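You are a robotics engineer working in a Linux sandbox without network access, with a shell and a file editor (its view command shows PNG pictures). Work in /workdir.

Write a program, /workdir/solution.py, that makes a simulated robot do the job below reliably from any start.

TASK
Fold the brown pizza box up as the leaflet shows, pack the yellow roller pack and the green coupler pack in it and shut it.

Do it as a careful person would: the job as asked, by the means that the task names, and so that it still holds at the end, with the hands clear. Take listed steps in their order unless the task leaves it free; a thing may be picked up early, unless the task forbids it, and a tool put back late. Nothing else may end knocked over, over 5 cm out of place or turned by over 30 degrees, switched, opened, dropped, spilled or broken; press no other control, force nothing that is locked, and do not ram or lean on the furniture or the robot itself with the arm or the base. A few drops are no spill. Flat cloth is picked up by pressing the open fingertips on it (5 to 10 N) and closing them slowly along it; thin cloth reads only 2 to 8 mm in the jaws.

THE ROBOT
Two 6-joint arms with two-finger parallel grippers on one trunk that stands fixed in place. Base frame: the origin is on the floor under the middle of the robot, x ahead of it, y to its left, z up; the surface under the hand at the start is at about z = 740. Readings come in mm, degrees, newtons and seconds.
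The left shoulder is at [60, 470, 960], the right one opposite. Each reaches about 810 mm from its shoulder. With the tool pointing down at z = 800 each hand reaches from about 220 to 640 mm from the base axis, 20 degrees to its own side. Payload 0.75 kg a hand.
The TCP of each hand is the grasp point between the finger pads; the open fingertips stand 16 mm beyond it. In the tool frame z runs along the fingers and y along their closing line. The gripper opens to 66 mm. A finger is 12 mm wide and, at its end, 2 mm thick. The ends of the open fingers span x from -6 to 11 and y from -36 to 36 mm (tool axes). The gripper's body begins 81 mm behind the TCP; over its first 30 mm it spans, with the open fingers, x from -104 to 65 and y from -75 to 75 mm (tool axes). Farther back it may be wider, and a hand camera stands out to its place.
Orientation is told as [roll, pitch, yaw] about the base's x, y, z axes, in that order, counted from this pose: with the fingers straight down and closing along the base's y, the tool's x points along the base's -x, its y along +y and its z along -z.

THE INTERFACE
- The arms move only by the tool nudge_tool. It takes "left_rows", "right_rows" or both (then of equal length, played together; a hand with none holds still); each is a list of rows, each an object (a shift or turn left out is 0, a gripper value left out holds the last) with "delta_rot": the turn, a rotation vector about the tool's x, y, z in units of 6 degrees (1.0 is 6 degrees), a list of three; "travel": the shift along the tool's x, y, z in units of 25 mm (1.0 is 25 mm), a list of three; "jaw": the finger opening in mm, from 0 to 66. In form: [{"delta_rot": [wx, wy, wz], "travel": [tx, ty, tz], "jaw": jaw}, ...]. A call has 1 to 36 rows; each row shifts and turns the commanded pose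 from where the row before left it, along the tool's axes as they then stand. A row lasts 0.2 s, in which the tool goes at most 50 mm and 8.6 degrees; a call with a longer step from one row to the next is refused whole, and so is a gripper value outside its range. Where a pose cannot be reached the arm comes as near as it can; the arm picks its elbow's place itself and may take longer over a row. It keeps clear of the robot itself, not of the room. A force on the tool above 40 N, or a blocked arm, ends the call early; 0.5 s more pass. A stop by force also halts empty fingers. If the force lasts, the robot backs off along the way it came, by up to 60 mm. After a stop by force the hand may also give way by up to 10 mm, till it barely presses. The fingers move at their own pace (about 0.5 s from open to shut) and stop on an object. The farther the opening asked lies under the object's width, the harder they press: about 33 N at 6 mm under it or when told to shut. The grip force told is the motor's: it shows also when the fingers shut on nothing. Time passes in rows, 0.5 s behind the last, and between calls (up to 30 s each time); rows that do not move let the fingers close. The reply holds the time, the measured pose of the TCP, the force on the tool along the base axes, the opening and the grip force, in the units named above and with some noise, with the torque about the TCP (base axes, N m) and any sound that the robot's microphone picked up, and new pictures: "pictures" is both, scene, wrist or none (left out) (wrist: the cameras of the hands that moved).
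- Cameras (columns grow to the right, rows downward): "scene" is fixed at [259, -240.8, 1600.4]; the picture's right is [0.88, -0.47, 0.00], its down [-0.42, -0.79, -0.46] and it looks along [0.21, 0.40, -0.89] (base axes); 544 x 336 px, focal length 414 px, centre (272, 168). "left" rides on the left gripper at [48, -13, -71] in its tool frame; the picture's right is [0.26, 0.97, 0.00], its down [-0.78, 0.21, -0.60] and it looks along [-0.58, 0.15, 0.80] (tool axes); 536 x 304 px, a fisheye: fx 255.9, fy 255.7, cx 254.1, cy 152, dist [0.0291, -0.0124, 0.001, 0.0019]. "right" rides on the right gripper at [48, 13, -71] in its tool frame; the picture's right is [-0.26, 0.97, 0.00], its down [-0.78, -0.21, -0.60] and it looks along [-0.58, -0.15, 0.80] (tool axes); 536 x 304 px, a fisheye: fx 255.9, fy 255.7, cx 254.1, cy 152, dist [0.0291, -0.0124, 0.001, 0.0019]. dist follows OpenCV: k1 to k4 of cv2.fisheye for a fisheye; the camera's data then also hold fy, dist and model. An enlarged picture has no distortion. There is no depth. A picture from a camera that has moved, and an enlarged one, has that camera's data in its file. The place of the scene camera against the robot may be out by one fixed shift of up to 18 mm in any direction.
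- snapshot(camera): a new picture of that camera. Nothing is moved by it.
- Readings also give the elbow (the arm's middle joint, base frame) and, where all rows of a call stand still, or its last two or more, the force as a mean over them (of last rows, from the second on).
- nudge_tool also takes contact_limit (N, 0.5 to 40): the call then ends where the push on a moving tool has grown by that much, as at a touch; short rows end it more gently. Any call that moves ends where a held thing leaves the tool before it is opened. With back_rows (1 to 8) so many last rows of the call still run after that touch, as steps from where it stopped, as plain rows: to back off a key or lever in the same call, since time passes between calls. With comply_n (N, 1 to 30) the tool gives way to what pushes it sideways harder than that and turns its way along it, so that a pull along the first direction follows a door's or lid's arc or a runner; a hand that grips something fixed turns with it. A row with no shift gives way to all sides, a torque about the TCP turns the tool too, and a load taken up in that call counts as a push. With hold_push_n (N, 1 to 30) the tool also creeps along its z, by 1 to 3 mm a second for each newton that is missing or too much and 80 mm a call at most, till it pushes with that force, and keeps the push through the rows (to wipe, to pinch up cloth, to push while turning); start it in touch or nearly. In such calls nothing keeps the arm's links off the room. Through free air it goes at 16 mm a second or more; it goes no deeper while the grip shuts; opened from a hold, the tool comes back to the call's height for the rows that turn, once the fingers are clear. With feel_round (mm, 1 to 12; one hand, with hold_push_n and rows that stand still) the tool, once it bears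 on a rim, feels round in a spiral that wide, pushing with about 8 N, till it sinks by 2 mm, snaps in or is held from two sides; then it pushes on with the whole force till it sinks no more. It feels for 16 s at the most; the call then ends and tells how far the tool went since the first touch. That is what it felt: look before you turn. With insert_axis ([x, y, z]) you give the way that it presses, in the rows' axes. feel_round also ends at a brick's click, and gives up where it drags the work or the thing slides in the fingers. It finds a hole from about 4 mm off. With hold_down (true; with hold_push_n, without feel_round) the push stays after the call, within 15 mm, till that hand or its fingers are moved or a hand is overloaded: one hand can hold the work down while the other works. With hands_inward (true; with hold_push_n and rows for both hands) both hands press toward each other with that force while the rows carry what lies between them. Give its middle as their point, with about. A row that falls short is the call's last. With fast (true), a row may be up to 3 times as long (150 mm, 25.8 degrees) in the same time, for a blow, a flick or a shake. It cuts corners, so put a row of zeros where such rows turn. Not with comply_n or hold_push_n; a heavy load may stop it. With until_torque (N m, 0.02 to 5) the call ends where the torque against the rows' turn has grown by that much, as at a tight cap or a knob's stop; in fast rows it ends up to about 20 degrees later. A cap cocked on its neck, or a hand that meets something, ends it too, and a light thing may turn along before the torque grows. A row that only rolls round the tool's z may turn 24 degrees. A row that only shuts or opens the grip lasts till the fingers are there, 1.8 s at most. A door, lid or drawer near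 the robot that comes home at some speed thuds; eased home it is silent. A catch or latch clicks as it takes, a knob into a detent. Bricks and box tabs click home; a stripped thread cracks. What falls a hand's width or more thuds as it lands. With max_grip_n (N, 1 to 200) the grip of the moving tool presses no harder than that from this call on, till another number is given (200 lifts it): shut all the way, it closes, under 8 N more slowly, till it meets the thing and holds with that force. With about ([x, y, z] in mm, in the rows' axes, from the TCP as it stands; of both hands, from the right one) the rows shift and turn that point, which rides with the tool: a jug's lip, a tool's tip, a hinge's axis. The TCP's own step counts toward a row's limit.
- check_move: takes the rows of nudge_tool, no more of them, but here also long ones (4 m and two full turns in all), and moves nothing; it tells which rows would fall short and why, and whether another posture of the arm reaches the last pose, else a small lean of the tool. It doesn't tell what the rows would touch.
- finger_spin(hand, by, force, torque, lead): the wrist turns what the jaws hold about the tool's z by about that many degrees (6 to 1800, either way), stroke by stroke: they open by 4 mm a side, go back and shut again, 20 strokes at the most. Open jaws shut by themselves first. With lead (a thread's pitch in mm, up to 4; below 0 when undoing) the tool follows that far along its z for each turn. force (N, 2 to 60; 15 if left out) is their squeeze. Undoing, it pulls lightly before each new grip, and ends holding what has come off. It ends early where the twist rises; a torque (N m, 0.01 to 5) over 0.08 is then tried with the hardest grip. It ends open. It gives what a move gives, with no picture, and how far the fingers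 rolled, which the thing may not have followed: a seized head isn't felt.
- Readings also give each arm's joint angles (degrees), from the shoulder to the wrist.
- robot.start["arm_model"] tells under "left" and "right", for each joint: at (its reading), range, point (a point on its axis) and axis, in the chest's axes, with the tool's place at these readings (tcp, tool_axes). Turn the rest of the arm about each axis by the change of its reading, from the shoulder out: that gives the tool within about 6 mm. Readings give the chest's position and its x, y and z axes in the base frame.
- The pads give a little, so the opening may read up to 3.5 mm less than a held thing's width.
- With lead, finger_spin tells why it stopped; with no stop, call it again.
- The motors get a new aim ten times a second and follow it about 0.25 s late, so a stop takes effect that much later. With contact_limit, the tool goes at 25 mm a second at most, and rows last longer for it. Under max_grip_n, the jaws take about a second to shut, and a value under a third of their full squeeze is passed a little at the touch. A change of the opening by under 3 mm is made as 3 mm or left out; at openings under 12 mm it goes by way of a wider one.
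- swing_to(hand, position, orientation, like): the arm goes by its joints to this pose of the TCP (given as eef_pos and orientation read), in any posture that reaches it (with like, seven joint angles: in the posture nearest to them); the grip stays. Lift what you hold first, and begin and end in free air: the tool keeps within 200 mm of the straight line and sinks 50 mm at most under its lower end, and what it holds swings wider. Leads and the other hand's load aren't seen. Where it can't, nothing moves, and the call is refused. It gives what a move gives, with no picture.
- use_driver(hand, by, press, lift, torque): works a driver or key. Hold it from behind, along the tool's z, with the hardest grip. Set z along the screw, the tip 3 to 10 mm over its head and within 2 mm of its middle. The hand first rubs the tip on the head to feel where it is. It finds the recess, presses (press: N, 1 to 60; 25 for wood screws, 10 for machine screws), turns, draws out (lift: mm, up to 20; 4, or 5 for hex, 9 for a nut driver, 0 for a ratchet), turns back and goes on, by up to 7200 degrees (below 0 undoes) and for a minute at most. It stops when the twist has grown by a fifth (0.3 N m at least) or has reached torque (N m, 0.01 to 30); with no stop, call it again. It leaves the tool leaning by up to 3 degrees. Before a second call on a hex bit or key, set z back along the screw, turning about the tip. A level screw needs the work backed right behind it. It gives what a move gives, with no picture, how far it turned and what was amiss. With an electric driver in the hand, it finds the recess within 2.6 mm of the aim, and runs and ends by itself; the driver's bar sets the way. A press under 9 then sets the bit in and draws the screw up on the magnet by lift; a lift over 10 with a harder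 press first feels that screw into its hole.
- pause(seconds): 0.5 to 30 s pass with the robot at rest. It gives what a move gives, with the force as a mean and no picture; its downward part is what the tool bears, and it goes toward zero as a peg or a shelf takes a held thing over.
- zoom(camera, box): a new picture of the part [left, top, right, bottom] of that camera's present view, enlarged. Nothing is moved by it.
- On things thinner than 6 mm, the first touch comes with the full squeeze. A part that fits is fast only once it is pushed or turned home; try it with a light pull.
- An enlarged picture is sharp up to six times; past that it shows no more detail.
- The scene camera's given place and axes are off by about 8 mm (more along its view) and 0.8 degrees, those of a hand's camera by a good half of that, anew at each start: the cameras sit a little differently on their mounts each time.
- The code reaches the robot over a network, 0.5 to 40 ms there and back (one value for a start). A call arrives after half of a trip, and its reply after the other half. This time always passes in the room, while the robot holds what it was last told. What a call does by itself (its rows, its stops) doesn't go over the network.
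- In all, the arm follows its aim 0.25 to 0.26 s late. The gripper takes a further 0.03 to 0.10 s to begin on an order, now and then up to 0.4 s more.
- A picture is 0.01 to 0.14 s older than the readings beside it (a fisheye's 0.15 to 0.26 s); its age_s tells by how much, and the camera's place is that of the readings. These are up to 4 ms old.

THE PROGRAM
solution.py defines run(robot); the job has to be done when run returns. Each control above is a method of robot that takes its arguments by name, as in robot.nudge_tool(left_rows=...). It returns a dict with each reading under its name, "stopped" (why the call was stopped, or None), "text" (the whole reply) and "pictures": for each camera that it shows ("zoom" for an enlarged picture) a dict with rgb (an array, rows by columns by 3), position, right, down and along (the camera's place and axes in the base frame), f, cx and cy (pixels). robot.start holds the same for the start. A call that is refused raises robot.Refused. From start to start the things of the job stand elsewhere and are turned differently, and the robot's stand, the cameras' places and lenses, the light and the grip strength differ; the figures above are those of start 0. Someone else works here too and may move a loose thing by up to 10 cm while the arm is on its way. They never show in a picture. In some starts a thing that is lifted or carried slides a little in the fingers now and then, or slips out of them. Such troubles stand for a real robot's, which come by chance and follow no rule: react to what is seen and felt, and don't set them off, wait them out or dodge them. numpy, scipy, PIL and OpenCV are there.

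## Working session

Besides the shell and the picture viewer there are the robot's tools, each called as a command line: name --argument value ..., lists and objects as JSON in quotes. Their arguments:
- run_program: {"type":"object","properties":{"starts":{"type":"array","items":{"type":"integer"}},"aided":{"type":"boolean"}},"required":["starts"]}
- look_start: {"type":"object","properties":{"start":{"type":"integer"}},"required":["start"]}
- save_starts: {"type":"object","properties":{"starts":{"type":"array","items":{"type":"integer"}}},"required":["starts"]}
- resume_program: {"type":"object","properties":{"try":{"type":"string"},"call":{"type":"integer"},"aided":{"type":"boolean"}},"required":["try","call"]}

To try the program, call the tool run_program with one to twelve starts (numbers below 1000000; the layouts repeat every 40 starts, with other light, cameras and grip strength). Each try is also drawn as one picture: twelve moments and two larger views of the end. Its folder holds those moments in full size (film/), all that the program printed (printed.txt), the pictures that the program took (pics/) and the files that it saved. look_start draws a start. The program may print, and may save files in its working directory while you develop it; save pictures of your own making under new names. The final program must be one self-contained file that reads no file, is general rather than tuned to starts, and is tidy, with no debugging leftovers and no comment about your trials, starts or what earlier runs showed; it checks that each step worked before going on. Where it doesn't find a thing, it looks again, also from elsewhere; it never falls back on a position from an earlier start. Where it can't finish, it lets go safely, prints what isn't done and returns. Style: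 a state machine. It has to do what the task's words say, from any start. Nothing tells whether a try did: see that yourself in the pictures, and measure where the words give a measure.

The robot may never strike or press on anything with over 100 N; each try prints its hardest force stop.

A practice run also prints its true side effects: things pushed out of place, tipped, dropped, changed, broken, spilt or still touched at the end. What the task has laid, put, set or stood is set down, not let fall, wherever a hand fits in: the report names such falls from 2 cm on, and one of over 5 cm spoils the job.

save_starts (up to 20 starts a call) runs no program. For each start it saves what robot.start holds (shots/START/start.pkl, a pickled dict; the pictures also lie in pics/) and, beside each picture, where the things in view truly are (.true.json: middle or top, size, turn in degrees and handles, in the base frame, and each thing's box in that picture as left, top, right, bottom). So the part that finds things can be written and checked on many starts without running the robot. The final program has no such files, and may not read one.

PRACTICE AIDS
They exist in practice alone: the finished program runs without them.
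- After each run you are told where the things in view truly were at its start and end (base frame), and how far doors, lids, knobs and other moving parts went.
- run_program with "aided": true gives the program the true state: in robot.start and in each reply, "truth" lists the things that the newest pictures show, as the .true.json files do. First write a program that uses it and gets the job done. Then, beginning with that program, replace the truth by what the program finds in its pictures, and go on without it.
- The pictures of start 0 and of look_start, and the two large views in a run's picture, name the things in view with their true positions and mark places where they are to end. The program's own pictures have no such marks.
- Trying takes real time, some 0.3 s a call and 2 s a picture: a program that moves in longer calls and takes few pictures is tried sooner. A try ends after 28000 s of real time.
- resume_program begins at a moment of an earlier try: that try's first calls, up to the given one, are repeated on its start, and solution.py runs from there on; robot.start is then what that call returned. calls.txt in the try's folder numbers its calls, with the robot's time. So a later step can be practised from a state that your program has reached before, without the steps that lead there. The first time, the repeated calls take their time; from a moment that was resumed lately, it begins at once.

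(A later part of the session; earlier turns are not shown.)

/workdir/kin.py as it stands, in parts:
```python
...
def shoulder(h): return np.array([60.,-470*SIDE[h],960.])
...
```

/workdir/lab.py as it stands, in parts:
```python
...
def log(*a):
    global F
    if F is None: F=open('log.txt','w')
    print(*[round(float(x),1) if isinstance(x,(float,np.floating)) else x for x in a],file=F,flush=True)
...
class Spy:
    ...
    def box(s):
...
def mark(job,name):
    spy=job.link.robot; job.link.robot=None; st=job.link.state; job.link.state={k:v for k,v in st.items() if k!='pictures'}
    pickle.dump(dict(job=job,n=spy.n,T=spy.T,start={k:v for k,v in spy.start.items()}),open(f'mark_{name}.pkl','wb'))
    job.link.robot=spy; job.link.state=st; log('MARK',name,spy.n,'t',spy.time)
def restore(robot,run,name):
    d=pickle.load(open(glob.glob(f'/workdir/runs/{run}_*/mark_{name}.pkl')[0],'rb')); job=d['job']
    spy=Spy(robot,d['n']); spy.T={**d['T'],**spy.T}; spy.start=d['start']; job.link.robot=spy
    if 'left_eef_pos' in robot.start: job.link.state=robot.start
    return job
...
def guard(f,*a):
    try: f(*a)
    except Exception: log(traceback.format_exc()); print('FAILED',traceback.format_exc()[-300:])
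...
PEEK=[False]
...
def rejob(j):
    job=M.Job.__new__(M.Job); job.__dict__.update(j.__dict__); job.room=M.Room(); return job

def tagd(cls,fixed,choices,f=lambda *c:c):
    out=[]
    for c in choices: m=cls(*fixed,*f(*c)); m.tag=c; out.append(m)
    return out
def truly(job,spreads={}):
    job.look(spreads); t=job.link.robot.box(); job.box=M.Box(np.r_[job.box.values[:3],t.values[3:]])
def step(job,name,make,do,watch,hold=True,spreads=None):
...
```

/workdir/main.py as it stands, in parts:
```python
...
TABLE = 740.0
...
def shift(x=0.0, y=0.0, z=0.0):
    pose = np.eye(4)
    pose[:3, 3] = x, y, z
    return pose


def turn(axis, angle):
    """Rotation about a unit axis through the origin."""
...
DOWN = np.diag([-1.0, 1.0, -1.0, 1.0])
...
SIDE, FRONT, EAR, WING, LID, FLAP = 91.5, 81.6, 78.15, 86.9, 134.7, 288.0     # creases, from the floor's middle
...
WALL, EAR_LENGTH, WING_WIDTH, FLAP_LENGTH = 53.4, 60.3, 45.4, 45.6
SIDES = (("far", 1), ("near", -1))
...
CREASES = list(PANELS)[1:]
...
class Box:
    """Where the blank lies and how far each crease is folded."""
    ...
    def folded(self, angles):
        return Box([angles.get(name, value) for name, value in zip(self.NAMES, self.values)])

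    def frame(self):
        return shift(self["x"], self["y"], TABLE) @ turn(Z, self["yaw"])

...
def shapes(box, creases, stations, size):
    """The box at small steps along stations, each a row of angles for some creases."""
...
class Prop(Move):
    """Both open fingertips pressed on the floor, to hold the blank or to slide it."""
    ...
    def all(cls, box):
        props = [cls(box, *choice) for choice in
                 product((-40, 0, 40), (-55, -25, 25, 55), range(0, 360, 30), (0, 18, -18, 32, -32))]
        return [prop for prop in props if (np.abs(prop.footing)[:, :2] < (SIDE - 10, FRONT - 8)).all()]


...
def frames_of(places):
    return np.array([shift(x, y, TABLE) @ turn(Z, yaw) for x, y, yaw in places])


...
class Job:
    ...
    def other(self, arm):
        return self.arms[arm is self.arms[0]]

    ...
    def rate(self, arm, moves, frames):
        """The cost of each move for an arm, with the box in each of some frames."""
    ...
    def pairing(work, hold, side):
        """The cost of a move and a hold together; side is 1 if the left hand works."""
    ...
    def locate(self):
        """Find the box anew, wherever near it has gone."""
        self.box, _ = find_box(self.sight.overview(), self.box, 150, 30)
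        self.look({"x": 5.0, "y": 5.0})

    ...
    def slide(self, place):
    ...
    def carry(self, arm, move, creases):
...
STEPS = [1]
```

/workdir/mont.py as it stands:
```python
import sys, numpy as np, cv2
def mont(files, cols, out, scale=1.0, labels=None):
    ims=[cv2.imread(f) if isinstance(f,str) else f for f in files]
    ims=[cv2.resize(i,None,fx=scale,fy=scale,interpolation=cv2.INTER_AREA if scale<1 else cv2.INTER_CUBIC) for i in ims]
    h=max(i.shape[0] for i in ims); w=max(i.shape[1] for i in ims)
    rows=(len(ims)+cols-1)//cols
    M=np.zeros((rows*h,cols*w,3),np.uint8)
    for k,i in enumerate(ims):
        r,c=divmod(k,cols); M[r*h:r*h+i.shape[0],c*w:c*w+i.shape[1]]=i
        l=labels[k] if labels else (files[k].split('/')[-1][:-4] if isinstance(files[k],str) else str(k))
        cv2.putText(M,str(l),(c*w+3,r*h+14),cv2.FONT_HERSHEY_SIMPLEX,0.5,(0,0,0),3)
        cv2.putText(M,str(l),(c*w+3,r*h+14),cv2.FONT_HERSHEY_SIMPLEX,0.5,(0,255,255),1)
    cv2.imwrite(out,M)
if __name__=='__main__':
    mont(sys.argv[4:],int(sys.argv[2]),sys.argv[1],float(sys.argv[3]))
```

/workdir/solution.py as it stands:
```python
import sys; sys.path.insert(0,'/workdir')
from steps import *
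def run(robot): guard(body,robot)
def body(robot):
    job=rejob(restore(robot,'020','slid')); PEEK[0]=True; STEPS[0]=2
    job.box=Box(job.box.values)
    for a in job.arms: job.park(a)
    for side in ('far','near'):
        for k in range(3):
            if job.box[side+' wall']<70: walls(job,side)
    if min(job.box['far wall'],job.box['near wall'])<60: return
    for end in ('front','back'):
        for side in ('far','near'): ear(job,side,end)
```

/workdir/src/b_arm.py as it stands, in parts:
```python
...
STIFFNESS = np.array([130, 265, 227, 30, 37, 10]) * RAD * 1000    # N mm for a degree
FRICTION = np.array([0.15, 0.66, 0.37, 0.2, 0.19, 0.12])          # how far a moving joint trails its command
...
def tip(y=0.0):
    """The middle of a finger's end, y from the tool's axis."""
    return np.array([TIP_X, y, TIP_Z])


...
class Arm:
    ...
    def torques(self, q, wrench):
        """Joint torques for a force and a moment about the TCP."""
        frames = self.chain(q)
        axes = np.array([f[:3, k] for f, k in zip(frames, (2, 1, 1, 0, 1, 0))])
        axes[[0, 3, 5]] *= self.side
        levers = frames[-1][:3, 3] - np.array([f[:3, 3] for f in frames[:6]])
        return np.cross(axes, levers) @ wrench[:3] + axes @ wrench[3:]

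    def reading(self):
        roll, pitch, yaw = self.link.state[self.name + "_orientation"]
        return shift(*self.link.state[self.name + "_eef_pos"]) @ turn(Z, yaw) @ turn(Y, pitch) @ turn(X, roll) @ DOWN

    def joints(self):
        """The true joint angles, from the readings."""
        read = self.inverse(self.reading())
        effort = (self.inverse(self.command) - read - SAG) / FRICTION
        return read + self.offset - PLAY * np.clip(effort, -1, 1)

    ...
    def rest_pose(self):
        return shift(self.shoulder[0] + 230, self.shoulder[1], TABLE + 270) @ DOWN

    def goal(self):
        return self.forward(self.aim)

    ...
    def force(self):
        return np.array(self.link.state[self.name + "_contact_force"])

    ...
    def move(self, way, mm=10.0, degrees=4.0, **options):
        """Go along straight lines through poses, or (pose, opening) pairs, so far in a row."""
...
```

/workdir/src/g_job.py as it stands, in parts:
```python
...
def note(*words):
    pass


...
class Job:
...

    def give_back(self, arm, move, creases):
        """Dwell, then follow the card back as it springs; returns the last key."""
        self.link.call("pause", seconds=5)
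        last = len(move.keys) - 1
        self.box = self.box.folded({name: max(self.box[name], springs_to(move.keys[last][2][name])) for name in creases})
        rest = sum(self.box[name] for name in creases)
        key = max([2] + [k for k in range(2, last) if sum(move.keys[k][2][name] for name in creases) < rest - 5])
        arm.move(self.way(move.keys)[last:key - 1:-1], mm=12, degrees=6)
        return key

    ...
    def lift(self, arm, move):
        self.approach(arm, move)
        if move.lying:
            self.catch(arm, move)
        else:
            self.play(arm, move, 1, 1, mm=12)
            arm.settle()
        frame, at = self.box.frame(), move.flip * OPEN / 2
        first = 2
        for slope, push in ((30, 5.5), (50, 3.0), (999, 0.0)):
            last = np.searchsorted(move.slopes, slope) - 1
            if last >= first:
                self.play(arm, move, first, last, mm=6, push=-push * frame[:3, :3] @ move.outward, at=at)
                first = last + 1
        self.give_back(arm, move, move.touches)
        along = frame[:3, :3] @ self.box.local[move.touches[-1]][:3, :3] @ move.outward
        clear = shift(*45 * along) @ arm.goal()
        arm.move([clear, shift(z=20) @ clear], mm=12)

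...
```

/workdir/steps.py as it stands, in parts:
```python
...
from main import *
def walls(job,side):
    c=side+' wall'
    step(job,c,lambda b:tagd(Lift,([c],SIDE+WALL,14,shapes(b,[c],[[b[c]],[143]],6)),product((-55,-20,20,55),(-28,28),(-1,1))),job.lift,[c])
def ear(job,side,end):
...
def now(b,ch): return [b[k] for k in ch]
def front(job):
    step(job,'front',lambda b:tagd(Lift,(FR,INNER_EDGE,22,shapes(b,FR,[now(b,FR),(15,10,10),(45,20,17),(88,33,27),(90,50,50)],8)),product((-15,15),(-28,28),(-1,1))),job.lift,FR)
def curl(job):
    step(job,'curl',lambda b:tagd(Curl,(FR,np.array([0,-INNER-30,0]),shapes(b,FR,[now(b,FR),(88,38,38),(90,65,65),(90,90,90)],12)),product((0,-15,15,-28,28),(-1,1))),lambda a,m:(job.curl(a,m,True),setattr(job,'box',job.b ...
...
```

```bash
cd /workdir && python3 - <<'E'
import re
s=open('steps.py').read()
s+='''
def ear2(job,side,end,to=140):
    s=dict(SIDES)[side]; e=-1 if end=='front' else 1; c=f'{side} {end} ear'; w=side+' wall'
    def make(b):
        way=shapes(b,[w,c],[now(b,[w,c]),(86,max(b[c],40)),(86,to)],12)
        return tagd(Carry,(c,),product((0,-15,15,-30,30),(-1,1)),lambda t,f:(np.array([s*(SIDE+31),e*(EAR+36),0]),90-90*s+t,f,way,(w,)))
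    step(job,c,make,lambda a,m:job.carry(a,m,[c]),[c,w])
'''
open('steps.py','w').write(s)
open('solution.py','w').write('''import sys; sys.path.insert(0,'/workdir')
from steps import *
def run(robot): guard(body,robot)
def body(robot):
    job=rejob(restore(robot,'029','near_back_ear')); PEEK[0]=True; STEPS[0]=3
    job.box=Box(job.box.values)
    job.places=lambda: (job.box.values[None,:3],np.zeros(1))
    ear2(job,'near','front')
    ear2(job,'far','front',120)
    front(job)
    curl(job)
''')
s=open('src/b_arm.py').read()
s=s.replace('''        return shift(self.shoulder[0] + 230, self.shoulder[1], TABLE + 270) @ DOWN
''','''        swing = turn(Z, self.side * getattr(self, "rest_swing", -45))
        return shift(*self.shoulder[:2], TABLE + 270) @ swing @ shift(230) @ DOWN
''')
open('src/b_arm.py','w').write(s)
s=open('lab.py').read()
s=s.replace("spy=job.link.robot; job.link.robot=None;","job.__dict__.pop('places',0) if 0 else None; keep=job.__dict__.pop('places',None); spy=job.link.robot; job.link.robot=None;")
s=s.replace("job.link.robot=spy; job.link.state=st; log('MARK'","job.__dict__.update({'places':keep} if keep else {}); job.link.robot=spy; job.link.state=st; log('MARK'")
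open('lab.py','w').write(s)
E
```

```text
(no output)
```

resume_program --try "029_start6" --call 347 --aided true

```text
start 6: the program ran to its end; ended at 629 s after 28 calls; force stops 0; side effects: spares board was pushed out of place; picture: runs/030_start6/film.png
truly, at the start (base frame, mm): brown pizza box middle [380.0, 126.0, 741.0], turned -5.0 degrees; yellow roller pack middle [556.0, -203.0, 757.0], turned 99.0 degrees; brown pizza box inside top [381.0, 128.0, 743.0], turned -5.0 degrees; green coupler pack middle [447.0, -221.0, 757.0], turned 99.0 degrees; brown pizza box back wall middle [390.0, 234.0, 741.0], turned to -0.0 degrees (shut 90.0, open 0.0); brown pizza box left back ear middle [272.0, 244.0, 741.0], turned to 0.0 degrees (shut 90.0, open 0.0); brown pizza box left side middle [263.0, 136.0, 741.0], turned to -0.0 degrees (shut 90.0, open 0.0); brown pizza box right back ear middle [507.0, 224.0, 741.0], turned to 0.0 degrees (shut 90.0, open 0.0); brown pizza box right side middle [498.0, 117.0, 741.0], turned to 0.0 degrees (shut 90.0, open 0.0); brown pizza box lid middle [398.0, 337.0, 741.0], turned to 0.0 degrees (shut 90.0, open 0.0); brown pizza box front wall middle [371.0, 19.0, 741.0], turned to -0.0 degrees (shut 90.0, open 0.0); brown pizza box left lid wing middle [291.0, 349.0, 741.0], turned to 0.0 degrees (shut 90.0, open 0.0); brown pizza box left front ear middle [254.0, 29.0, 741.0], turned to -0.0 degrees (shut 90.0, open 0.0); brown pizza box right lid wing middle [506.0, 331.0, 741.0], turned to 0.0 degrees (shut 90.0, open 0.0); brown pizza box wall top middle [369.0, -11.0, 741.0], turned to -0.0 degrees (shut 90.0, open 0.0); brown pizza box right front ear middle [489.0, 9.0, 741.0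], turned to -0.0 degrees (shut 90.0, open 0.0)
truly, at the end (base frame, mm): brown pizza box middle [430.0, -22.0, 742.0], turned 2.0 degrees; yellow roller pack middle [571.0, -264.0, 757.0], turned 94.0 degrees; brown pizza box inside top [430.0, -20.0, 743.0], turned 2.0 degrees; green coupler pack middle [462.0, -271.0, 757.0], turned 93.0 degrees
truly, parts that move: brown pizza box back wall turns from 90 (shut) to 0 (open) degrees: -0 at the start, -0.1 to 0.9 on the way, -0 at the end; brown pizza box left back ear turns from 90 (shut) to 0 (open) degrees: 0 at the start, -1.3 to 118.6 on the way, 69.4 at the end; brown pizza box left side turns from 90 (shut) to 0 (open) degrees: -0 at the start, -0 to 133.1 on the way, 78.5 at the end; brown pizza box right back ear turns from 90 (shut) to 0 (open) degrees: 0 at the start, 0 to 136.6 on the way, 79.2 at the end; brown pizza box right side turns from 90 (shut) to 0 (open) degrees: 0 at the start, 0 to 129.1 on the way, 65.3 at the end; brown pizza box lid turns from 90 (shut) to 0 (open) degrees: 0 at the start, 0 to 0.1 on the way, 0 at the end; brown pizza box front wall turns from 90 (shut) to 0 (open) degrees: -0 at the start, -3.5 to 0.4 on the way, 0 at the end; brown pizza box left lid wing turns from 90 (shut) to 0 (open) degrees: 0 at the start, 0 to 0 on the way, 0 at the end
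FAILED lan(make(job.box),M.Prop.all(job.box) if hold else [],patience=10*k)
                        ~~~~~~~~^^^^^^^^^^^^^^^^^^^^^^^^^^^^^^^^^^^^^^^^^^^^^^^^^^^^^^^^^^^^^^^^^
  File "/workdir/main.py", line 1182, in plan
    raise Failure("the hands cannot reach it")
main.Failure: the hands cannot reach it
```

```bash
cd /workdir && cat $(ls -d runs/* | tail -1)/log.txt | cut -c1-200 | head -40
```

```text
== near front ear t 578.8
plan 27.2 [430.4 -25.3   1.3] right (-15, 1) crowd 0.0 hold [ 0. 25.] 18.0
354 look [430.2 -25.5   1.3] err [ 0.2 -3.1 -0.2] fit 100  | FW=65 FFE=78 FBE=79 NW=78 NBE=69
  357 play e [3 2 2] g 36 [1, 78] | NFE=1.2 NW=78
  360 gripped e [-1  0 -2] g 2 | NFE=2.3 NW=78
  362 play e [-2 -1 -2] g 2 [40, 86] | NFE=40 NW=85
  364 play e [ 0  1 -4] g 2 [96, 86] | NFE=96 NW=86
  366 play e [-1  3 -3] g 2 [140, 86] | NFE=140 NW=85
375 look [428.8 -25.7   1. ] err [-1.2 -3.7 -1. ] fit 162 NW=76±0.8 NFE=84±17.2 | FW=65 FFE=78 FBE=79 NW=78 NFE=74 NBE=69
MARK near_front_ear 375 t 628.5
== far front ear t 628.5
plan inf
Traceback (most recent call last):
  File "/workdir/lab.py", line 59, in guard
    try: f(*a)
         ~^^^^
  File "solution.py", line 9, in body
    ear2(job,'far','front',120)
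    ~~~~^^^^^^^^^^^^^^^^^^^^^^^
  File "/workdir/steps.py", line 31, in ear2
    step(job,c,make,lambda a,m:job.carry(a,m,[c]),[c,w])
    ~~~~^^^^^^^^^^^^^^^^^^^^^^^^^^^^^^^^^^^^^^^^^^^^^^^^
  File "/workdir/lab.py", line 92, in step
    place,arm,work,prop=job.plan(make(job.box),M.Prop.all(job.box) if hold else [],patience=10*k)
                        ~~~~~~~~^^^^^^^^^^^^^^^^^^^^^^^^^^^^^^^^^^^^^^^^^^^^^^^^^^^^^^^^^^^^^^^^^
  File "/workdir/main.py", line 1182, in plan
    raise Failure("the hands cannot reach it")
main.Failure: the hands cannot reach it
```

```bash
cd /workdir && cat > solution.py <<'E'
import sys; sys.path.insert(0,'/workdir')
from steps import *
def run(robot): guard(body,robot)
def body(robot):
    job=rejob(restore(robot,'030','near_front_ear')); PEEK[0]=True; STEPS[0]=4
    job.box=Box(job.box.values)
    job.room.heights[job.room.x>560]=0
    job.slide(np.array([400,90,1.])); job.locate(); truly(job); mark(job,'slid')
    front(job)
    curl(job)
E
sed -i 's/job.lift,FR)/job.lift,FR+["far wall","near wall","far front ear","near front ear"])/' steps.py
```

```text
(no output)
```

resume_program --try "030_start6" --call 375 --aided true

```text
start 6: the program ran to its end; ended at 778 s after 89 calls; force stops 0; side effects: spares board was pushed out of place; picture: runs/031_start6/film.png
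truly, at the start (base frame, mm): brown pizza box middle [380.0, 126.0, 741.0], turned -5.0 degrees; yellow roller pack middle [556.0, -203.0, 757.0], turned 99.0 degrees; brown pizza box inside top [381.0, 128.0, 743.0], turned -5.0 degrees; green coupler pack middle [447.0, -221.0, 757.0], turned 99.0 degrees; brown pizza box back wall middle [390.0, 234.0, 741.0], turned to -0.0 degrees (shut 90.0, open 0.0); brown pizza box left back ear middle [272.0, 244.0, 741.0], turned to 0.0 degrees (shut 90.0, open 0.0); brown pizza box left side middle [263.0, 136.0, 741.0], turned to -0.0 degrees (shut 90.0, open 0.0); brown pizza box right back ear middle [507.0, 224.0, 741.0], turned to 0.0 degrees (shut 90.0, open 0.0); brown pizza box right side middle [498.0, 117.0, 741.0], turned to 0.0 degrees (shut 90.0, open 0.0); brown pizza box lid middle [398.0, 337.0, 741.0], turned to 0.0 degrees (shut 90.0, open 0.0); brown pizza box front wall middle [371.0, 19.0, 741.0], turned to -0.0 degrees (shut 90.0, open 0.0); brown pizza box left lid wing middle [291.0, 349.0, 741.0], turned to 0.0 degrees (shut 90.0, open 0.0); brown pizza box left front ear middle [254.0, 29.0, 741.0], turned to -0.0 degrees (shut 90.0, open 0.0); brown pizza box right lid wing middle [506.0, 331.0, 741.0], turned to 0.0 degrees (shut 90.0, open 0.0); brown pizza box wall top middle [369.0, -11.0, 741.0], turned to -0.0 degrees (shut 90.0, open 0.0); brown pizza box right front ear middle [489.0, 9.0, 741.0], turned to -0.0 degrees (shut 90.0, open 0.0)
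truly, at the end (base frame, mm): brown pizza box middle [400.0, 92.0, 742.0], turned 0.0 degrees; yellow roller pack middle [571.0, -264.0, 757.0], turned 94.0 degrees; brown pizza box inside top [400.0, 94.0, 743.0], turned 0.0 degrees; green coupler pack middle [462.0, -271.0, 757.0], turned 93.0 degrees; brown pizza box lid flap middle [400.0, 402.0, 742.0], turned to 0.0 degrees (shut 90.0, open 0.0); brown pizza box left lid wing middle [293.0, 307.0, 742.0], turned to 0.0 degrees (shut 90.0, open 0.0); teal gear motor middle [595.0, -486.0, 758.0], turned -90.0 degrees
truly, parts that move: brown pizza box back wall turns from 90 (shut) to 0 (open) degrees: -0 at the start, -0 to 0.2 on the way, 0.1 at the end; brown pizza box left back ear turns from 90 (shut) to 0 (open) degrees: 0 at the start, 0 to 69.4 on the way, 69 at the end; brown pizza box left side turns from 90 (shut) to 0 (open) degrees: -0 at the start, -0 to 85.5 on the way, 78.4 at the end; brown pizza box right back ear turns from 90 (shut) to 0 (open) degrees: 0 at the start, 0 to 79.2 on the way, 78.7 at the end; brown pizza box right side turns from 90 (shut) to 0 (open) degrees: 0 at the start, 0 to 83.9 on the way, 74.5 at the end; brown pizza box lid turns from 90 (shut) to 0 (open) degrees: 0 at the start, -0.2 to 0 on the way, -0.1 at the end; brown pizza box front wall turns from 90 (shut) to 0 (open) degrees: -0 at the start, -0 to 94.2 on the way, 50.9 at the end; brown pizza box left lid wing turns from 90 (shut) to 0 (open) degrees: 0 at the start, 0 to 0 on the way, 0 at the end
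```

```bash
cd /workdir && cat $(ls -d runs/* | tail -1)/log.txt | cut -c1-200 | head -60
```

```text
  383 slid e [-5  3 -1] g 66 [  0. -25.   3.] 32.0 0.2 | NFE=74 NW=78
388 look [397.8  86.5  -1.3] err [-0.2 -3.5 -0.3] fit 156  | FW=65 FFE=77 FBE=79 NW=78 NFE=74 NBE=69
389 look [397.8  86.6  -1.2] err [-0.2 -3.4 -0.2] fit 157  | FW=65 FFE=77 FBE=79 NW=78 NFE=74 NBE=69
MARK slid 389 t 651.1
== front t 651.1
plan 31.2 [397.8  86.6  -1.2] right (-15, 28, -1) crowd 0.0 hold [ 0. 55.] 18.0
396 look [397.8  86.8  -1.3] err [ 0.  -3.2 -0.6] fit 134  | FW=65 FFE=77 FBE=79 NW=78 NFE=74 NBE=69
  404 edge e [ 4 -1  2] g 66 | front=0.0 top=0.8 inner=1.1 FW=65 NW=78 FFE=77 NFE=74
  406 rock e [4 1 2] g 66 | front=2.7 top=1.0 inner=1.1 FW=65 NW=78 FFE=77 NFE=74
  408 yaw e [ 3  0 -4] g 66 | front=3.4 top=1.6 inner=1.2 FW=65 NW=78 FFE=77 NFE=74
  410 play e [ 4 -1 -4] g 66 [6, 4, 5] | front=5.4 top=4.1 inner=3.6 FW=65 NW=78 FFE=77 NFE=74
  412 play e [ 4 -2 -4] g 66 [9, 6, 6] | front=7.4 top=6.0 inner=5.3 FW=65 NW=78 FFE=77 NFE=74
  414 play e [ 4 -2 -3] g 66 [12, 8, 8] | front=10 top=8.2 inner=7.4 FW=65 NW=78 FFE=77 NFE=74
  416 play e [ 5 -4 -4] g 59 [15, 10, 10] | front=12 top=10 inner=10 FW=65 NW=78 FFE=77 NFE=74
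  418 play e [ 5 -5 -4] g 54 [20, 12, 11] | front=14 top=13 inner=12 FW=65 NW=78 FFE=77 NFE=74
  420 play e [ 5 -8 -2] g 31 [45, 20, 17] | front=22 top=47 inner=16 FW=65 NW=78 FFE=77 NFE=74
  422 play e [ 5 -6 -1] g 31 [69, 27, 23] | front=44 top=63 inner=16 FW=65 NW=78 FFE=77 NFE=75
  424 play e [ 5 -3  3] g 31 [88, 36, 31] | front=68 top=69 inner=16 FW=66 NW=74 FFE=96 NFE=88
  426 play e [ 4  6 16] g 29 [90, 50, 50] | front=80 top=69 inner=16 FW=70 NW=76 FFE=118 NFE=107
434 look [398.1  89.2  -1. ] err [ 0.1 -2.8 -1. ] fit 158 front=43±1.3 top=21±12.3 inner=29±11.4 FW=67±0.4 FFE=91±27.3 NW=75±0.3 NFE=114±14.1 | front=44 top=40 inner=5.3 FW=70 FFE=78 FBE=79 NW=77 NFE=
MARK front 434 t 719.0
== curl t 719.0
plan 18.0 [398.1  89.2  -1. ] right (15, 1) crowd 0.4 hold [ 0. 55.] 18.0
440 look [400.   89.   -0.6] err [ 1.6 -3.2 -0.3] fit 88  | front=44 top=40 inner=5.3 FW=70 FFE=78 FBE=79 NW=77 NFE=81 NBE=69
  444 play e [-1 -3  0] g 66 [44, 40, 5] | front=44 top=40 inner=5.3 FFE=78 NFE=81
  447 play e [ 0 -2 -1] g 66 [69, 39, 24] | front=72 top=52 inner=6.4 FFE=82 NFE=84
  449 play e [ 1 -1  8] g 59 [89, 49, 49] | front=94 top=60 inner=13 FFE=121 NFE=115
  451 play e [ 1  8 28] g 25 [90, 70, 70] | front=94 top=63 inner=16 FFE=123 NFE=116
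  453 play e [ 1 22 40] g 11 [90, 90, 90] | front=90 top=68 inner=16 FFE=120 NFE=113
  456 pinched e [ 1 21 39] g 0 | front=82 top=78 inner=16 FFE=113 NFE=106
  ! 457 nudge_tool right hand out of reach, approached as far as the arm can: row 1 (row 1: the arm can't take that pose from this posture; short by 0.0 mm and 4.0 degrees)
464 look [398.6  89.9  -1. ] err [-1.4 -2.1 -1. ] fit 132 front=51±0.5 top=56±19.1 inner=90±30.0 FFE=78±23.8 NFE=127±13.7 | front=51 top=45 inner=5.1 FW=74 FFE=78 FBE=79 NW=78 NFE=81 NBE=69
MARK curl 464 t 778.5
```

```bash
cd /workdir/runs/031_start6 && ls pk* && python3 ../../mont.py ../../view/m.png 3 0.9 pk419.png pk421.png pk423.png pk425.png pk446.png pk448.png pk450.png pk452.png pk455.png
```

```text
pk383.png
pk404.png
pk406.png
pk408.png
pk410.png
pk412.png
pk414.png
pk416.png
pk418.png
pk420.png
pk422.png
pk424.png
pk426.png
pk444.png
pk447.png
pk449.png
pk451.png
pk453.png
pk456.png[ WARN:0@0.008] global loadsave.cpp:275 findDecoder imread_('pk419.png'): can't open/read file: check file path/integrity
[ WARN:0@0.008] global loadsave.cpp:275 findDecoder imread_('pk421.png'): can't open/read file: check file path/integrity
[ WARN:0@0.008] global loadsave.cpp:275 findDecoder imread_('pk423.png'): can't open/read file: check file path/integrity
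[ WARN:0@0.008] global loadsave.cpp:275 findDecoder imread_('pk425.png'): can't open/read file: check file path/integrity
[ WARN:0@0.008] global loadsave.cpp:275 findDecoder imread_('pk446.png'): can't open/read file: check file path/integrity
[ WARN:0@0.008] global loadsave.cpp:275 findDecoder imread_('pk448.png'): can't open/read file: check file path/integrity
[ WARN:0@0.008] global loadsave.cpp:275 findDecoder imread_('pk450.png'): can't open/read file: check file path/integrity
[ WARN:0@0.008] global loadsave.cpp:275 findDecoder imread_('pk452.png'): can't open/read file: check file path/integrity
[ WARN:0@0.008] global loadsave.cpp:275 findDecoder imread_('pk455.png'): can't open/read file: check file path/integrity
Traceback (most recent call last):
  File "/workdir/runs/031_start6/../../mont.py", line 15, in <module>
    mont(sys.argv[4:],int(sys.argv[2]),sys.argv[1],float(sys.argv[3]))
    ~~~~^^^^^^^^^^^^^^^^^^^^^^^^^^^^^^^^^^^^^^^^^^^^^^^^^^^^^^^^^^^^^^
  File "/workdir/runs/031_start6/../../mont.py", line 4, in mont
    ims=[cv2.resize(i,None,fx=scale,fy=scale,interpolation=cv2.INTER_AREA if scale<1 else cv2.INTER_CUBIC) for i in ims]
         ~~~~~~~~~~^^^^^^^^^^^^^^^^^^^^^^^^^^^^^^^^^^^^^^^^^^^^^^^^^^^^^^^^^^^^^^^^^^^^^^^^^^^^^^^^^^^^^^^
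cv2.error: OpenCV(4.12.0) /io/opencv/modules/imgproc/src/resize.cpp:4208: error: (-215:Assertion failed) !ssize.empty() in function 'resize'
```

View /workdir/view/m.png

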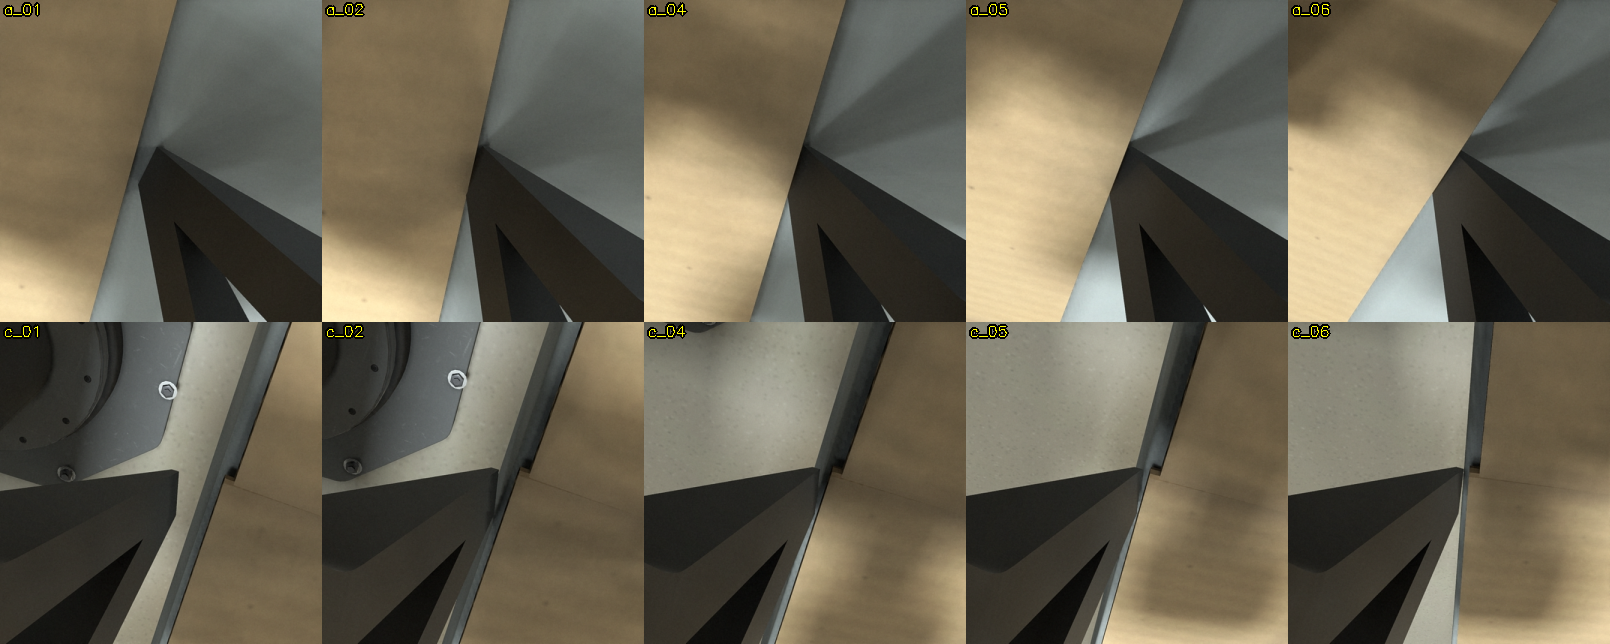

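```bash
cd /workdir/runs/031_start6 && python3 ../../mont.py ../../view/m.png 3 0.9 pk420.png pk422.png pk424.png pk426.png pk447.png pk449.png pk451.png pk453.png pk456.png
```

```text
(no output)
```

View /workdir/view/m.png

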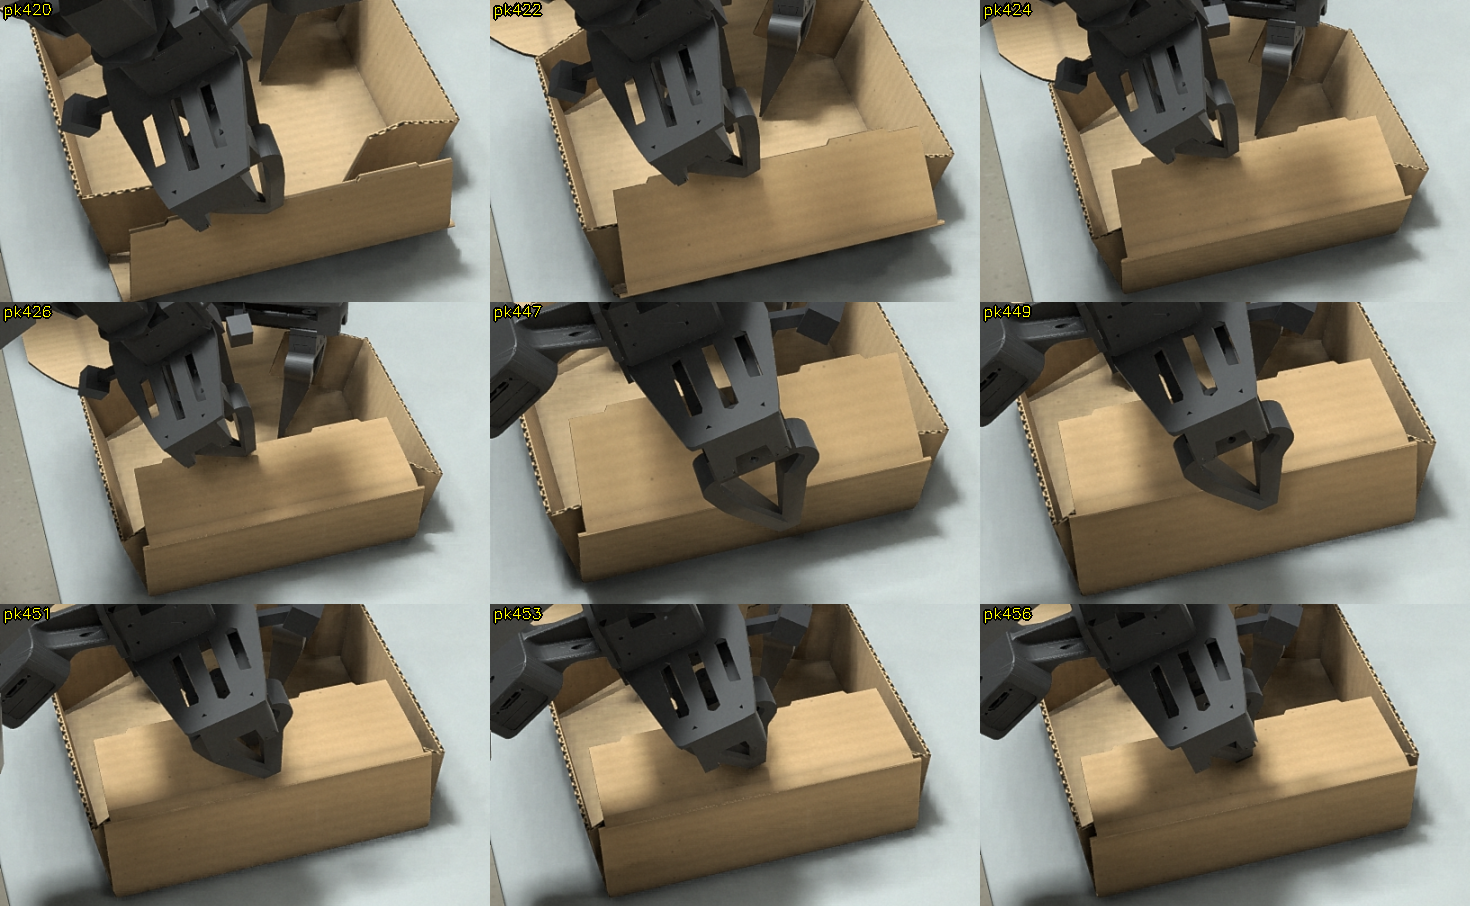

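```bash
cd /workdir && python3 - <<'E'
s=open('src/b_arm.py').read()
s=s.replace('''    def reading(self):
''','''    def resistance(self, at=0.0):
        """The further push at tip(at) that would make up for what the joints lag behind their aim."""
        lever = self.goal()[:3, :3] @ tip(at)
        yields = np.array([self.torques(self.aim, np.r_[axis, np.cross(lever, axis)]) / STIFFNESS for axis in (X, Y, Z)])
        return np.linalg.lstsq((yields / FRICTION).T, (self.aim - self.joints()) / FRICTION, rcond=None)[0]

    def reading(self):
''')
open('src/b_arm.py','w').write(s)
s=open('src/g_job.py').read()
s=s.replace('''    def give_back(self''','''    def insist(self, arm, move, first, last, most, at=0.0, push=(0, 0, 0), stride=2, **options):
        """Go through a move's keys, pushing as hard as it takes to keep up with them, up to a force."""
        way, push = self.way(move.keys), np.array(push, float)
        for start in [*range(first, last + 1, stride), last, last]:
            end = min(last, start + stride - 1)
            arm.move(way[start:end + 1], push=push, at=at, **options)
            note("insist", self, arm, {n: round(move.keys[end][2][n]) for n in move.touches if n in CREASES}, push)
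            push = push + 0.8 * arm.resistance(at)
            push *= min(1.0, most / np.linalg.norm(push))

    def give_back(self''')
s=s.replace('''        for slope, push in ((30, 5.5), (50, 3.0), (999, 0.0)):
''','''        for slope, push in ((30, 5.5), (50, 3.0)):
''')
s=s.replace('''        self.give_back(arm, move, move.touches)
        along =''','''        self.insist(arm, move, first, len(move.keys) - 1, 14, at, -3 * frame[:3, :3] @ move.outward, stride=3, mm=6)
        self.give_back(arm, move, move.touches)
        along =''')
open('src/g_job.py','w').write(s)
s=open('steps.py').read()
s=s.replace("def walls(job,side):","def walls(job,side,to=150):").replace("[[b[c]],[143]],6)),product((-55,-20,20,55),(-28,28),(-1,1))),job.lift,[c])","[[b[c]],[to]],6)),product((-55,-20,20,55),(-28,28),(-1,1))),job.lift,[c,side+' front ear',side+' back ear','front','back'])")
open('steps.py','w').write(s)
E
cat > solution.py <<'E'
import sys; sys.path.insert(0,'/workdir')
from steps import *
def run(robot): guard(body,robot)
def body(robot):
    job=rejob(restore(robot,'029','far_wall')); PEEK[0]=True; STEPS[0]=1
    job.box=Box(job.box.values)
    for to in (148,160,170): walls(job,'far',to)
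E
```

```text
(no output)
```

resume_program --try "029_start6" --call 163 --aided true

```text
start 6: the program ran to its end; ended at 401 s after 97 calls; force stops 0; side effects: none; picture: runs/032_start6/film.png
truly, at the start (base frame, mm): brown pizza box middle [380.0, 126.0, 741.0], turned -5.0 degrees; yellow roller pack middle [556.0, -203.0, 757.0], turned 99.0 degrees; brown pizza box inside top [381.0, 128.0, 743.0], turned -5.0 degrees; green coupler pack middle [447.0, -221.0, 757.0], turned 99.0 degrees; brown pizza box back wall middle [390.0, 234.0, 741.0], turned to -0.0 degrees (shut 90.0, open 0.0); brown pizza box left back ear middle [272.0, 244.0, 741.0], turned to 0.0 degrees (shut 90.0, open 0.0); brown pizza box left side middle [263.0, 136.0, 741.0], turned to -0.0 degrees (shut 90.0, open 0.0); brown pizza box right back ear middle [507.0, 224.0, 741.0], turned to 0.0 degrees (shut 90.0, open 0.0); brown pizza box right side middle [498.0, 117.0, 741.0], turned to 0.0 degrees (shut 90.0, open 0.0); brown pizza box lid middle [398.0, 337.0, 741.0], turned to 0.0 degrees (shut 90.0, open 0.0); brown pizza box front wall middle [371.0, 19.0, 741.0], turned to -0.0 degrees (shut 90.0, open 0.0); brown pizza box left lid wing middle [291.0, 349.0, 741.0], turned to 0.0 degrees (shut 90.0, open 0.0); brown pizza box left front ear middle [254.0, 29.0, 741.0], turned to -0.0 degrees (shut 90.0, open 0.0); brown pizza box right lid wing middle [506.0, 331.0, 741.0], turned to 0.0 degrees (shut 90.0, open 0.0); brown pizza box wall top middle [369.0, -11.0, 741.0], turned to -0.0 degrees (shut 90.0, open 0.0); brown pizza box right front ear middle [489.0, 9.0, 741.0], turned to -0.0 degrees (shut 90.0, open 0.0)
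truly, at the end (base frame, mm): brown pizza box middle [362.0, 195.0, 742.0], turned 1.0 degrees; yellow roller pack middle [556.0, -203.0, 757.0], turned 99.0 degrees; brown pizza box inside top [362.0, 197.0, 743.0], turned 1.0 degrees; green coupler pack middle [447.0, -221.0, 757.0], turned 99.0 degrees; brown pizza box lid flap middle [356.0, 505.0, 742.0], turned to 0.0 degrees (shut 90.0, open 0.0); brown pizza box left lid wing middle [251.0, 408.0, 742.0], turned to 0.0 degrees (shut 90.0, open 0.0); brown pizza box lid middle [358.0, 407.0, 741.0], turned to 0.0 degrees (shut 90.0, open 0.0); brown pizza box left back ear middle [242.0, 301.0, 742.0], turned to 0.1 degrees (shut 90.0, open 0.0); brown pizza box right lid wing middle [465.0, 412.0, 742.0], turned to 0.0 degrees (shut 90.0, open 0.0)
truly, parts that move: brown pizza box back wall turns from 90 (shut) to 0 (open) degrees: -0 at the start, -0 to -0 on the way, -0 at the end; brown pizza box left back ear turns from 90 (shut) to 0 (open) degrees: 0 at the start, 0 to 0.1 on the way, 0.1 at the end; brown pizza box left side turns from 90 (shut) to 0 (open) degrees: -0 at the start, -0 to 0.1 on the way, 0.1 at the end; brown pizza box right back ear turns from 90 (shut) to 0 (open) degrees: 0 at the start, -78.9 to 0 on the way, -44.8 at the end; brown pizza box right side turns from 90 (shut) to 0 (open) degrees: 0 at the start, 0 to 161.1 on the way, 96.2 at the end; brown pizza box lid turns from 90 (shut) to 0 (open) degrees: 0 at the start, 0 to 0 on the way, 0 at the end; brown pizza box front wall turns from 90 (shut) to 0 (open) degrees: -0 at the start, -0 to -0 on the way, 0 at the end; brown pizza box left lid wing turns from 90 (shut) to 0 (open) degrees: 0 at the start, 0 to 0 on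 the way, 0 at the end
```

```bash
cd /workdir && cat $(ls -d runs/* | tail -1)/log.txt | cut -c1-200 | head -60
```

```text
== far wall t 255.6
plan 7.2 [366.9 196.3  -0.5] left (-20, -28, -1) crowd 0.0 hold [-40. -55.] 32.0
169 look [366.4 194.3   0.3] err [ 2.6 -2.7 -0.3] fit 163  | FW=74
  172 play e [0 1 2] g 66 [74] | FW=74 FFE=0.1 FBE=0.0 front=0.0 back=0.0
  176 insist e [-3  1 -4] g 31 [85] [-3. -0.  0.] | FW=89 FFE=0.1 FBE=0.0 front=0.0 back=0.0
  178 insist e [ 1  0 -2] g 31 [102] [-0.9 -1.4 -0.9] | FW=99 FFE=0.1 FBE=0.0 front=0.0 back=0.0
  180 insist e [4 0 0] g 31 [120] [-0.4 -2.2 -0.4] | FW=110 FFE=0.1 FBE=0.0 front=0.0 back=0.0
  182 insist e [ 4 -2  2] g 31 [137] [ 0.5 -4.7 -7. ] | FW=130 FFE=0.1 FBE=0.0 front=0.0 back=0.0
  184 insist e [ 6 -3  4] g 31 [148] [-0.6 -3.9 -5.6] | FW=137 FFE=-4.6 FBE=-4.6 front=0.0 back=0.0
  186 insist e [ 4 -3  2] g 30 [148] [  0.   -5.4 -12.5] | FW=142 FFE=-13 FBE=-13 front=0.0 back=0.0
  188 insist e [ 3 -3  1] g 30 [148] [ -0.7  -4.5 -13.3] | FW=144 FFE=-20 FBE=-20 front=0.0 back=0.0
196 look [365.2 194.6  -0.1] err [ 1.2 -2.4 -0.1] fit 238 front=-0±0.2 back=-0±0.1 FW=85±0.2 FFE=-16±0.3 FBE=0±30.0 | FW=87 FFE=-15 FBE=-15
MARK far_wall 196 t 302.5
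== far wall t 302.5
plan 10.0 [365.2 194.6  -0.1] left (-20, -28, -1) crowd 0.0 hold [-40. -55.] 32.0
203 look [363.8 192.6   0.5] err [ 1.4 -2.8 -0.5] fit 171  | FW=87 FFE=-15 FBE=-15
  206 play e [1 0 0] g 66 [87] | FW=87 FFE=-15 FBE=-15 front=0.0 back=0.0
  208 insist e [-4  0 -3] g 31 [98] [-3. -0.  0.] | FW=105 FFE=-15 FBE=-15 front=0.0 back=0.0
  210 insist e [ 0  0 -4] g 31 [115] [-0.1 -1.9 -4.6] | FW=116 FFE=-15 FBE=-15 front=0.0 back=0.0
  212 insist e [ 0  0 -4] g 31 [132] [ 0.8 -2.8 -7.1] | FW=133 FFE=-15 FBE=-15 front=0.0 back=0.0
  214 insist e [ 5 -1  2] g 30 [149] [ 0.6 -2.3 -5.6] | FW=143 FFE=-20 FBE=-20 front=0.0 back=0.0
  216 insist e [ 7 -1  6] g 30 [160] [ 0.6 -3.3 -6.1] | FW=147 FFE=-29 FBE=-29 front=0.0 back=0.0
  218 insist e [ 7 -1  5] g 30 [160] [  0.3  -5.1 -12.9] | FW=150 FFE=-37 FBE=-37 front=0.0 back=0.0
  220 insist e [ 5 -1  3] g 31 [160] [ -0.2  -4.4 -13.3] | FW=154 FFE=-53 FBE=-53 front=0.0 back=0.0
228 look [364.1 193.5   0.3] err [ 1.1 -2.5 -0.7] fit 244 front=-0±0.2 back=-0±0.1 FW=92±0.2 FFE=-43±0.5 FBE=-39±0.4 | FW=95 FFE=-41 FBE=-41
MARK far_wall 228 t 351.6
== far wall t 351.6
plan 13.0 [364.1 193.5   0.3] left (20, -28, -1) crowd 0.0 hold [-40. -55.] 32.0
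235 look [363.6 192.5   0.6] err [ 1.2 -2.5 -0.6] fit 192  | FW=95 FFE=-41 FBE=-41
  238 play e [1 1 0] g 66 [95] | FW=95 FFE=-41 FBE=-41 front=0.0 back=0.0
  240 insist e [-3  0 -2] g 31 [106] [-3. -0.  0.] | FW=111 FFE=-41 FBE=-41 front=0.0 back=0.0
  242 insist e [3 0 1] g 30 [124] [-0.1 -1.8 -1.2] | FW=118 FFE=-41 FBE=-41 front=0.0 back=0.0
  244 insist e [-1 -2 -4] g 30 [141] [ 0.9 -3.8 -9. ] | FW=148 FFE=-41 FBE=-41 front=0.0 back=0.0
  246 insist e [ 4 -2  3] g 30 [158] [-0.2 -1.4 -2.6] | FW=153 FFE=-54 FBE=-54 front=0.0 back=0.0
  248 insist e [ 4 -2  6] g 29 [170] [-0.3 -2.  -7.5] | FW=160 FFE=-75 FBE=-75 front=0.0 back=0.0
  250 insist e [ 4 -2  5] g 29 [170] [  0.2  -3.2 -12.4] | FW=161 FFE=-78 FBE=-78 front=0.0 back=0.0
  252 insist e [ 4 -2  5] g 29 [170] [  0.8  -3.6 -13.5] | FW=161 FFE=-78 FBE=-78 front=0.0 back=0.0
260 look [363.  193.    0.5] err [ 1.  -2.  -0.5] fit 238 front=-0±0.2 back=-0±0.1 FW=94±0.2 FFE=-47±0.5 FBE=-43±0.4 | FW=96 FFE=-45 FBE=-45
MARK far_wall 260 t 401.1
```

```bash
cd /workdir && cat > t10.py <<'E'
from steps import *
class R: start={}; Refused=Exception
job=rejob(restore(R,'032','far_wall')); 
b=Box().folded({'far wall':87}); c='near wall'
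works=tagd(Lift,([c],SIDE+WALL,14,shapes(b,[c],[[b[c]],[148]],6)),product((-55,-20,20,55),(-28,28),(-1,1)))
print([(w.tag,round(w.crowding,1)) for w in works])
holds=Prop.all(b)
for yaw in (0,-15):
 for arm in job.arms:
  print(arm.name,yaw)
  for y in (200,160,120,80,40,0):
    fr=frames_of([(x,y,yaw) for x in range(380,521,20)])
    W=job.rate(arm,works,fr); H=job.rate(job.other(arm),holds,fr)
    P=np.array([[job.pairing(w,h,-arm.side) if np.isfinite(W[:,i]).any() and np.isfinite(H[:,j]).any() and j%3==0 else np.inf for j,h in enumerate(holds)] for i,w in enumerate(works)])
    print(y,W.min(1).round(),H.min(1).round(),(W[:,:,None]+H[:,None,:]+P).min((1,2)).round())
E
python3 t10.py
```

```text
[((-55, -28, -1), np.float64(18.9)), ((-55, -28, 1), np.float64(14.5)), ((-55, 28, -1), 0.0), ((-55, 28, 1), 0.0), ((-20, -28, -1), 0.0), ((-20, -28, 1), 0.0), ((-20, 28, -1), 0.0), ((-20, 28, 1), 0.0), ((20, -28, -1), 0.0), ((20, -28, 1), 0.0), ((20, 28, -1), 0.0), ((20, 28, 1), 0.0), ((55, -28, -1), 0.0), ((55, -28, 1), 0.0), ((55, 28, -1), np.float64(14.5)), ((55, 28, 1), np.float64(18.9))]
left 0
200 [inf inf  0.  0.  0.  0.  0.  0.] [ 5.  9. 18. inf inf inf inf inf] [inf inf inf inf inf inf inf inf]
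160 [inf inf  0.  0.  0.  0.  0.  0.] [ 3.  3.  3.  6.  5. 14. inf inf] [inf inf inf inf inf inf inf inf]
120 [inf inf  0.  0.  0.  0.  0.  0.] [2. 2. 2. 3. 3. 4. 6. 7.] [inf inf inf 70. 69. inf inf inf]
80 [inf inf  0.  0.  0.  0.  5.  3.] [1. 2. 2. 2. 2. 2. 3. 4.] [inf inf inf 62. 56. 50. 54. inf]
40 [inf inf  0.  2.  7.  5.  3.  3.] [0. 0. 0. 0. 2. 2. 2. 2.] [inf inf inf 55. 49. 44. 39. 36.]
0 [inf inf  7.  5.  7.  4.  2.  3.] [0. 0. 0. 0. 0. 0. 2. 2.] [inf inf 58. 56. 46. 40. 35. 37.]
right 0
200 [inf inf inf inf inf inf inf inf] [0. 0. 0. 0. 0. 0. 0. 0.] [inf inf inf inf inf inf inf inf]
160 [inf inf inf inf inf inf inf inf] [0. 0. 0. 0. 0. 0. 0. 0.] [inf inf inf inf inf inf inf inf]
120 [inf inf 24. 25. 34. 62. inf inf] [0. 0. 0. 0. 0. 0. 0. 0.] [inf inf 46. 47. 56. 85. inf inf]
80 [inf inf 10.  8. 15. 23. 20. 27.] [0. 0. 0. 0. 0. 0. 0. 0.] [inf inf 40. 38. 45. 54. 51. 58.]
40 [inf inf 10.  8. 11.  9.  6.  9.] [0. 0. 0. 0. 0. 0. 0. 0.] [inf inf 54. 43. 41. 38. 33. 34.]
0 [inf inf 11.  9. 10.  9.  6.  7.] [0. 0. 0. 0. 0. 0. 2. 2.] [inf inf inf 56. 44. 39. 35. 33.]
left -15
200 [inf 12.  6.  4.  3.  1.  0.  0.] [ 8. 16. 36. inf inf inf inf inf] [inf inf inf inf inf inf inf inf]
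160 [inf  9.  1.  0.  0.  0.  0.  0.] [ 3.  4.  3.  4. 11. 20. inf inf] [inf 70. 48. 59. inf inf inf inf]
120 [inf  5.  0.  0.  0.  0.  0.  0.] [2. 2. 2. 3. 3. 3. 4. 8.] [inf 74. 54. 54. 53. inf inf inf]
80 [inf  1.  0.  0.  0.  0.  0.  0.] [2. 2. 2. 2. 2. 2. 3. 3.] [inf 61. 63. 64. inf inf inf inf]
40 [inf  0.  0.  0.  0.  0.  0.  0.] [0. 0. 0. 2. 2. 2. 2. 2.] [inf 48. 46. 48. 56. inf inf inf]
0 [inf  0.  3.  2.  0.  0.  0.  0.] [0. 0. 0. 0. 0. 0. 2. 2.] [inf 48. 46. 44. 42. 42. 52. inf]
right -15
200 [inf inf inf inf inf inf inf inf] [0. 0. 0. 0. 0. 0. 0. 0.] [inf inf inf inf inf inf inf inf]
160 [inf inf inf inf inf inf inf inf] [0. 0. 0. 0. 0. 0. 0. 0.] [inf inf inf inf inf inf inf inf]
120 [inf inf inf inf inf inf inf inf] [0. 0. 0. 0. 0. 0. 0. 0.] [inf inf inf inf inf inf inf inf]
80 [inf inf inf 27. 30. inf inf inf] [0. 0. 0. 0. 0. 0. 0. 0.] [inf inf inf 53. 60. inf inf inf]
40 [inf inf 14. 12. 14. 29. 27. 25.] [0. 0. 0. 0. 0. 0. 0. 1.] [inf inf 42. 38. 39. 59. 57. 57.]
0 [inf inf 13. 12. 17. 15. 13. 10.] [0. 0. 0. 0. 0. 1. 2. 2.] [inf inf 58. 71. inf 40. 46. inf]
```

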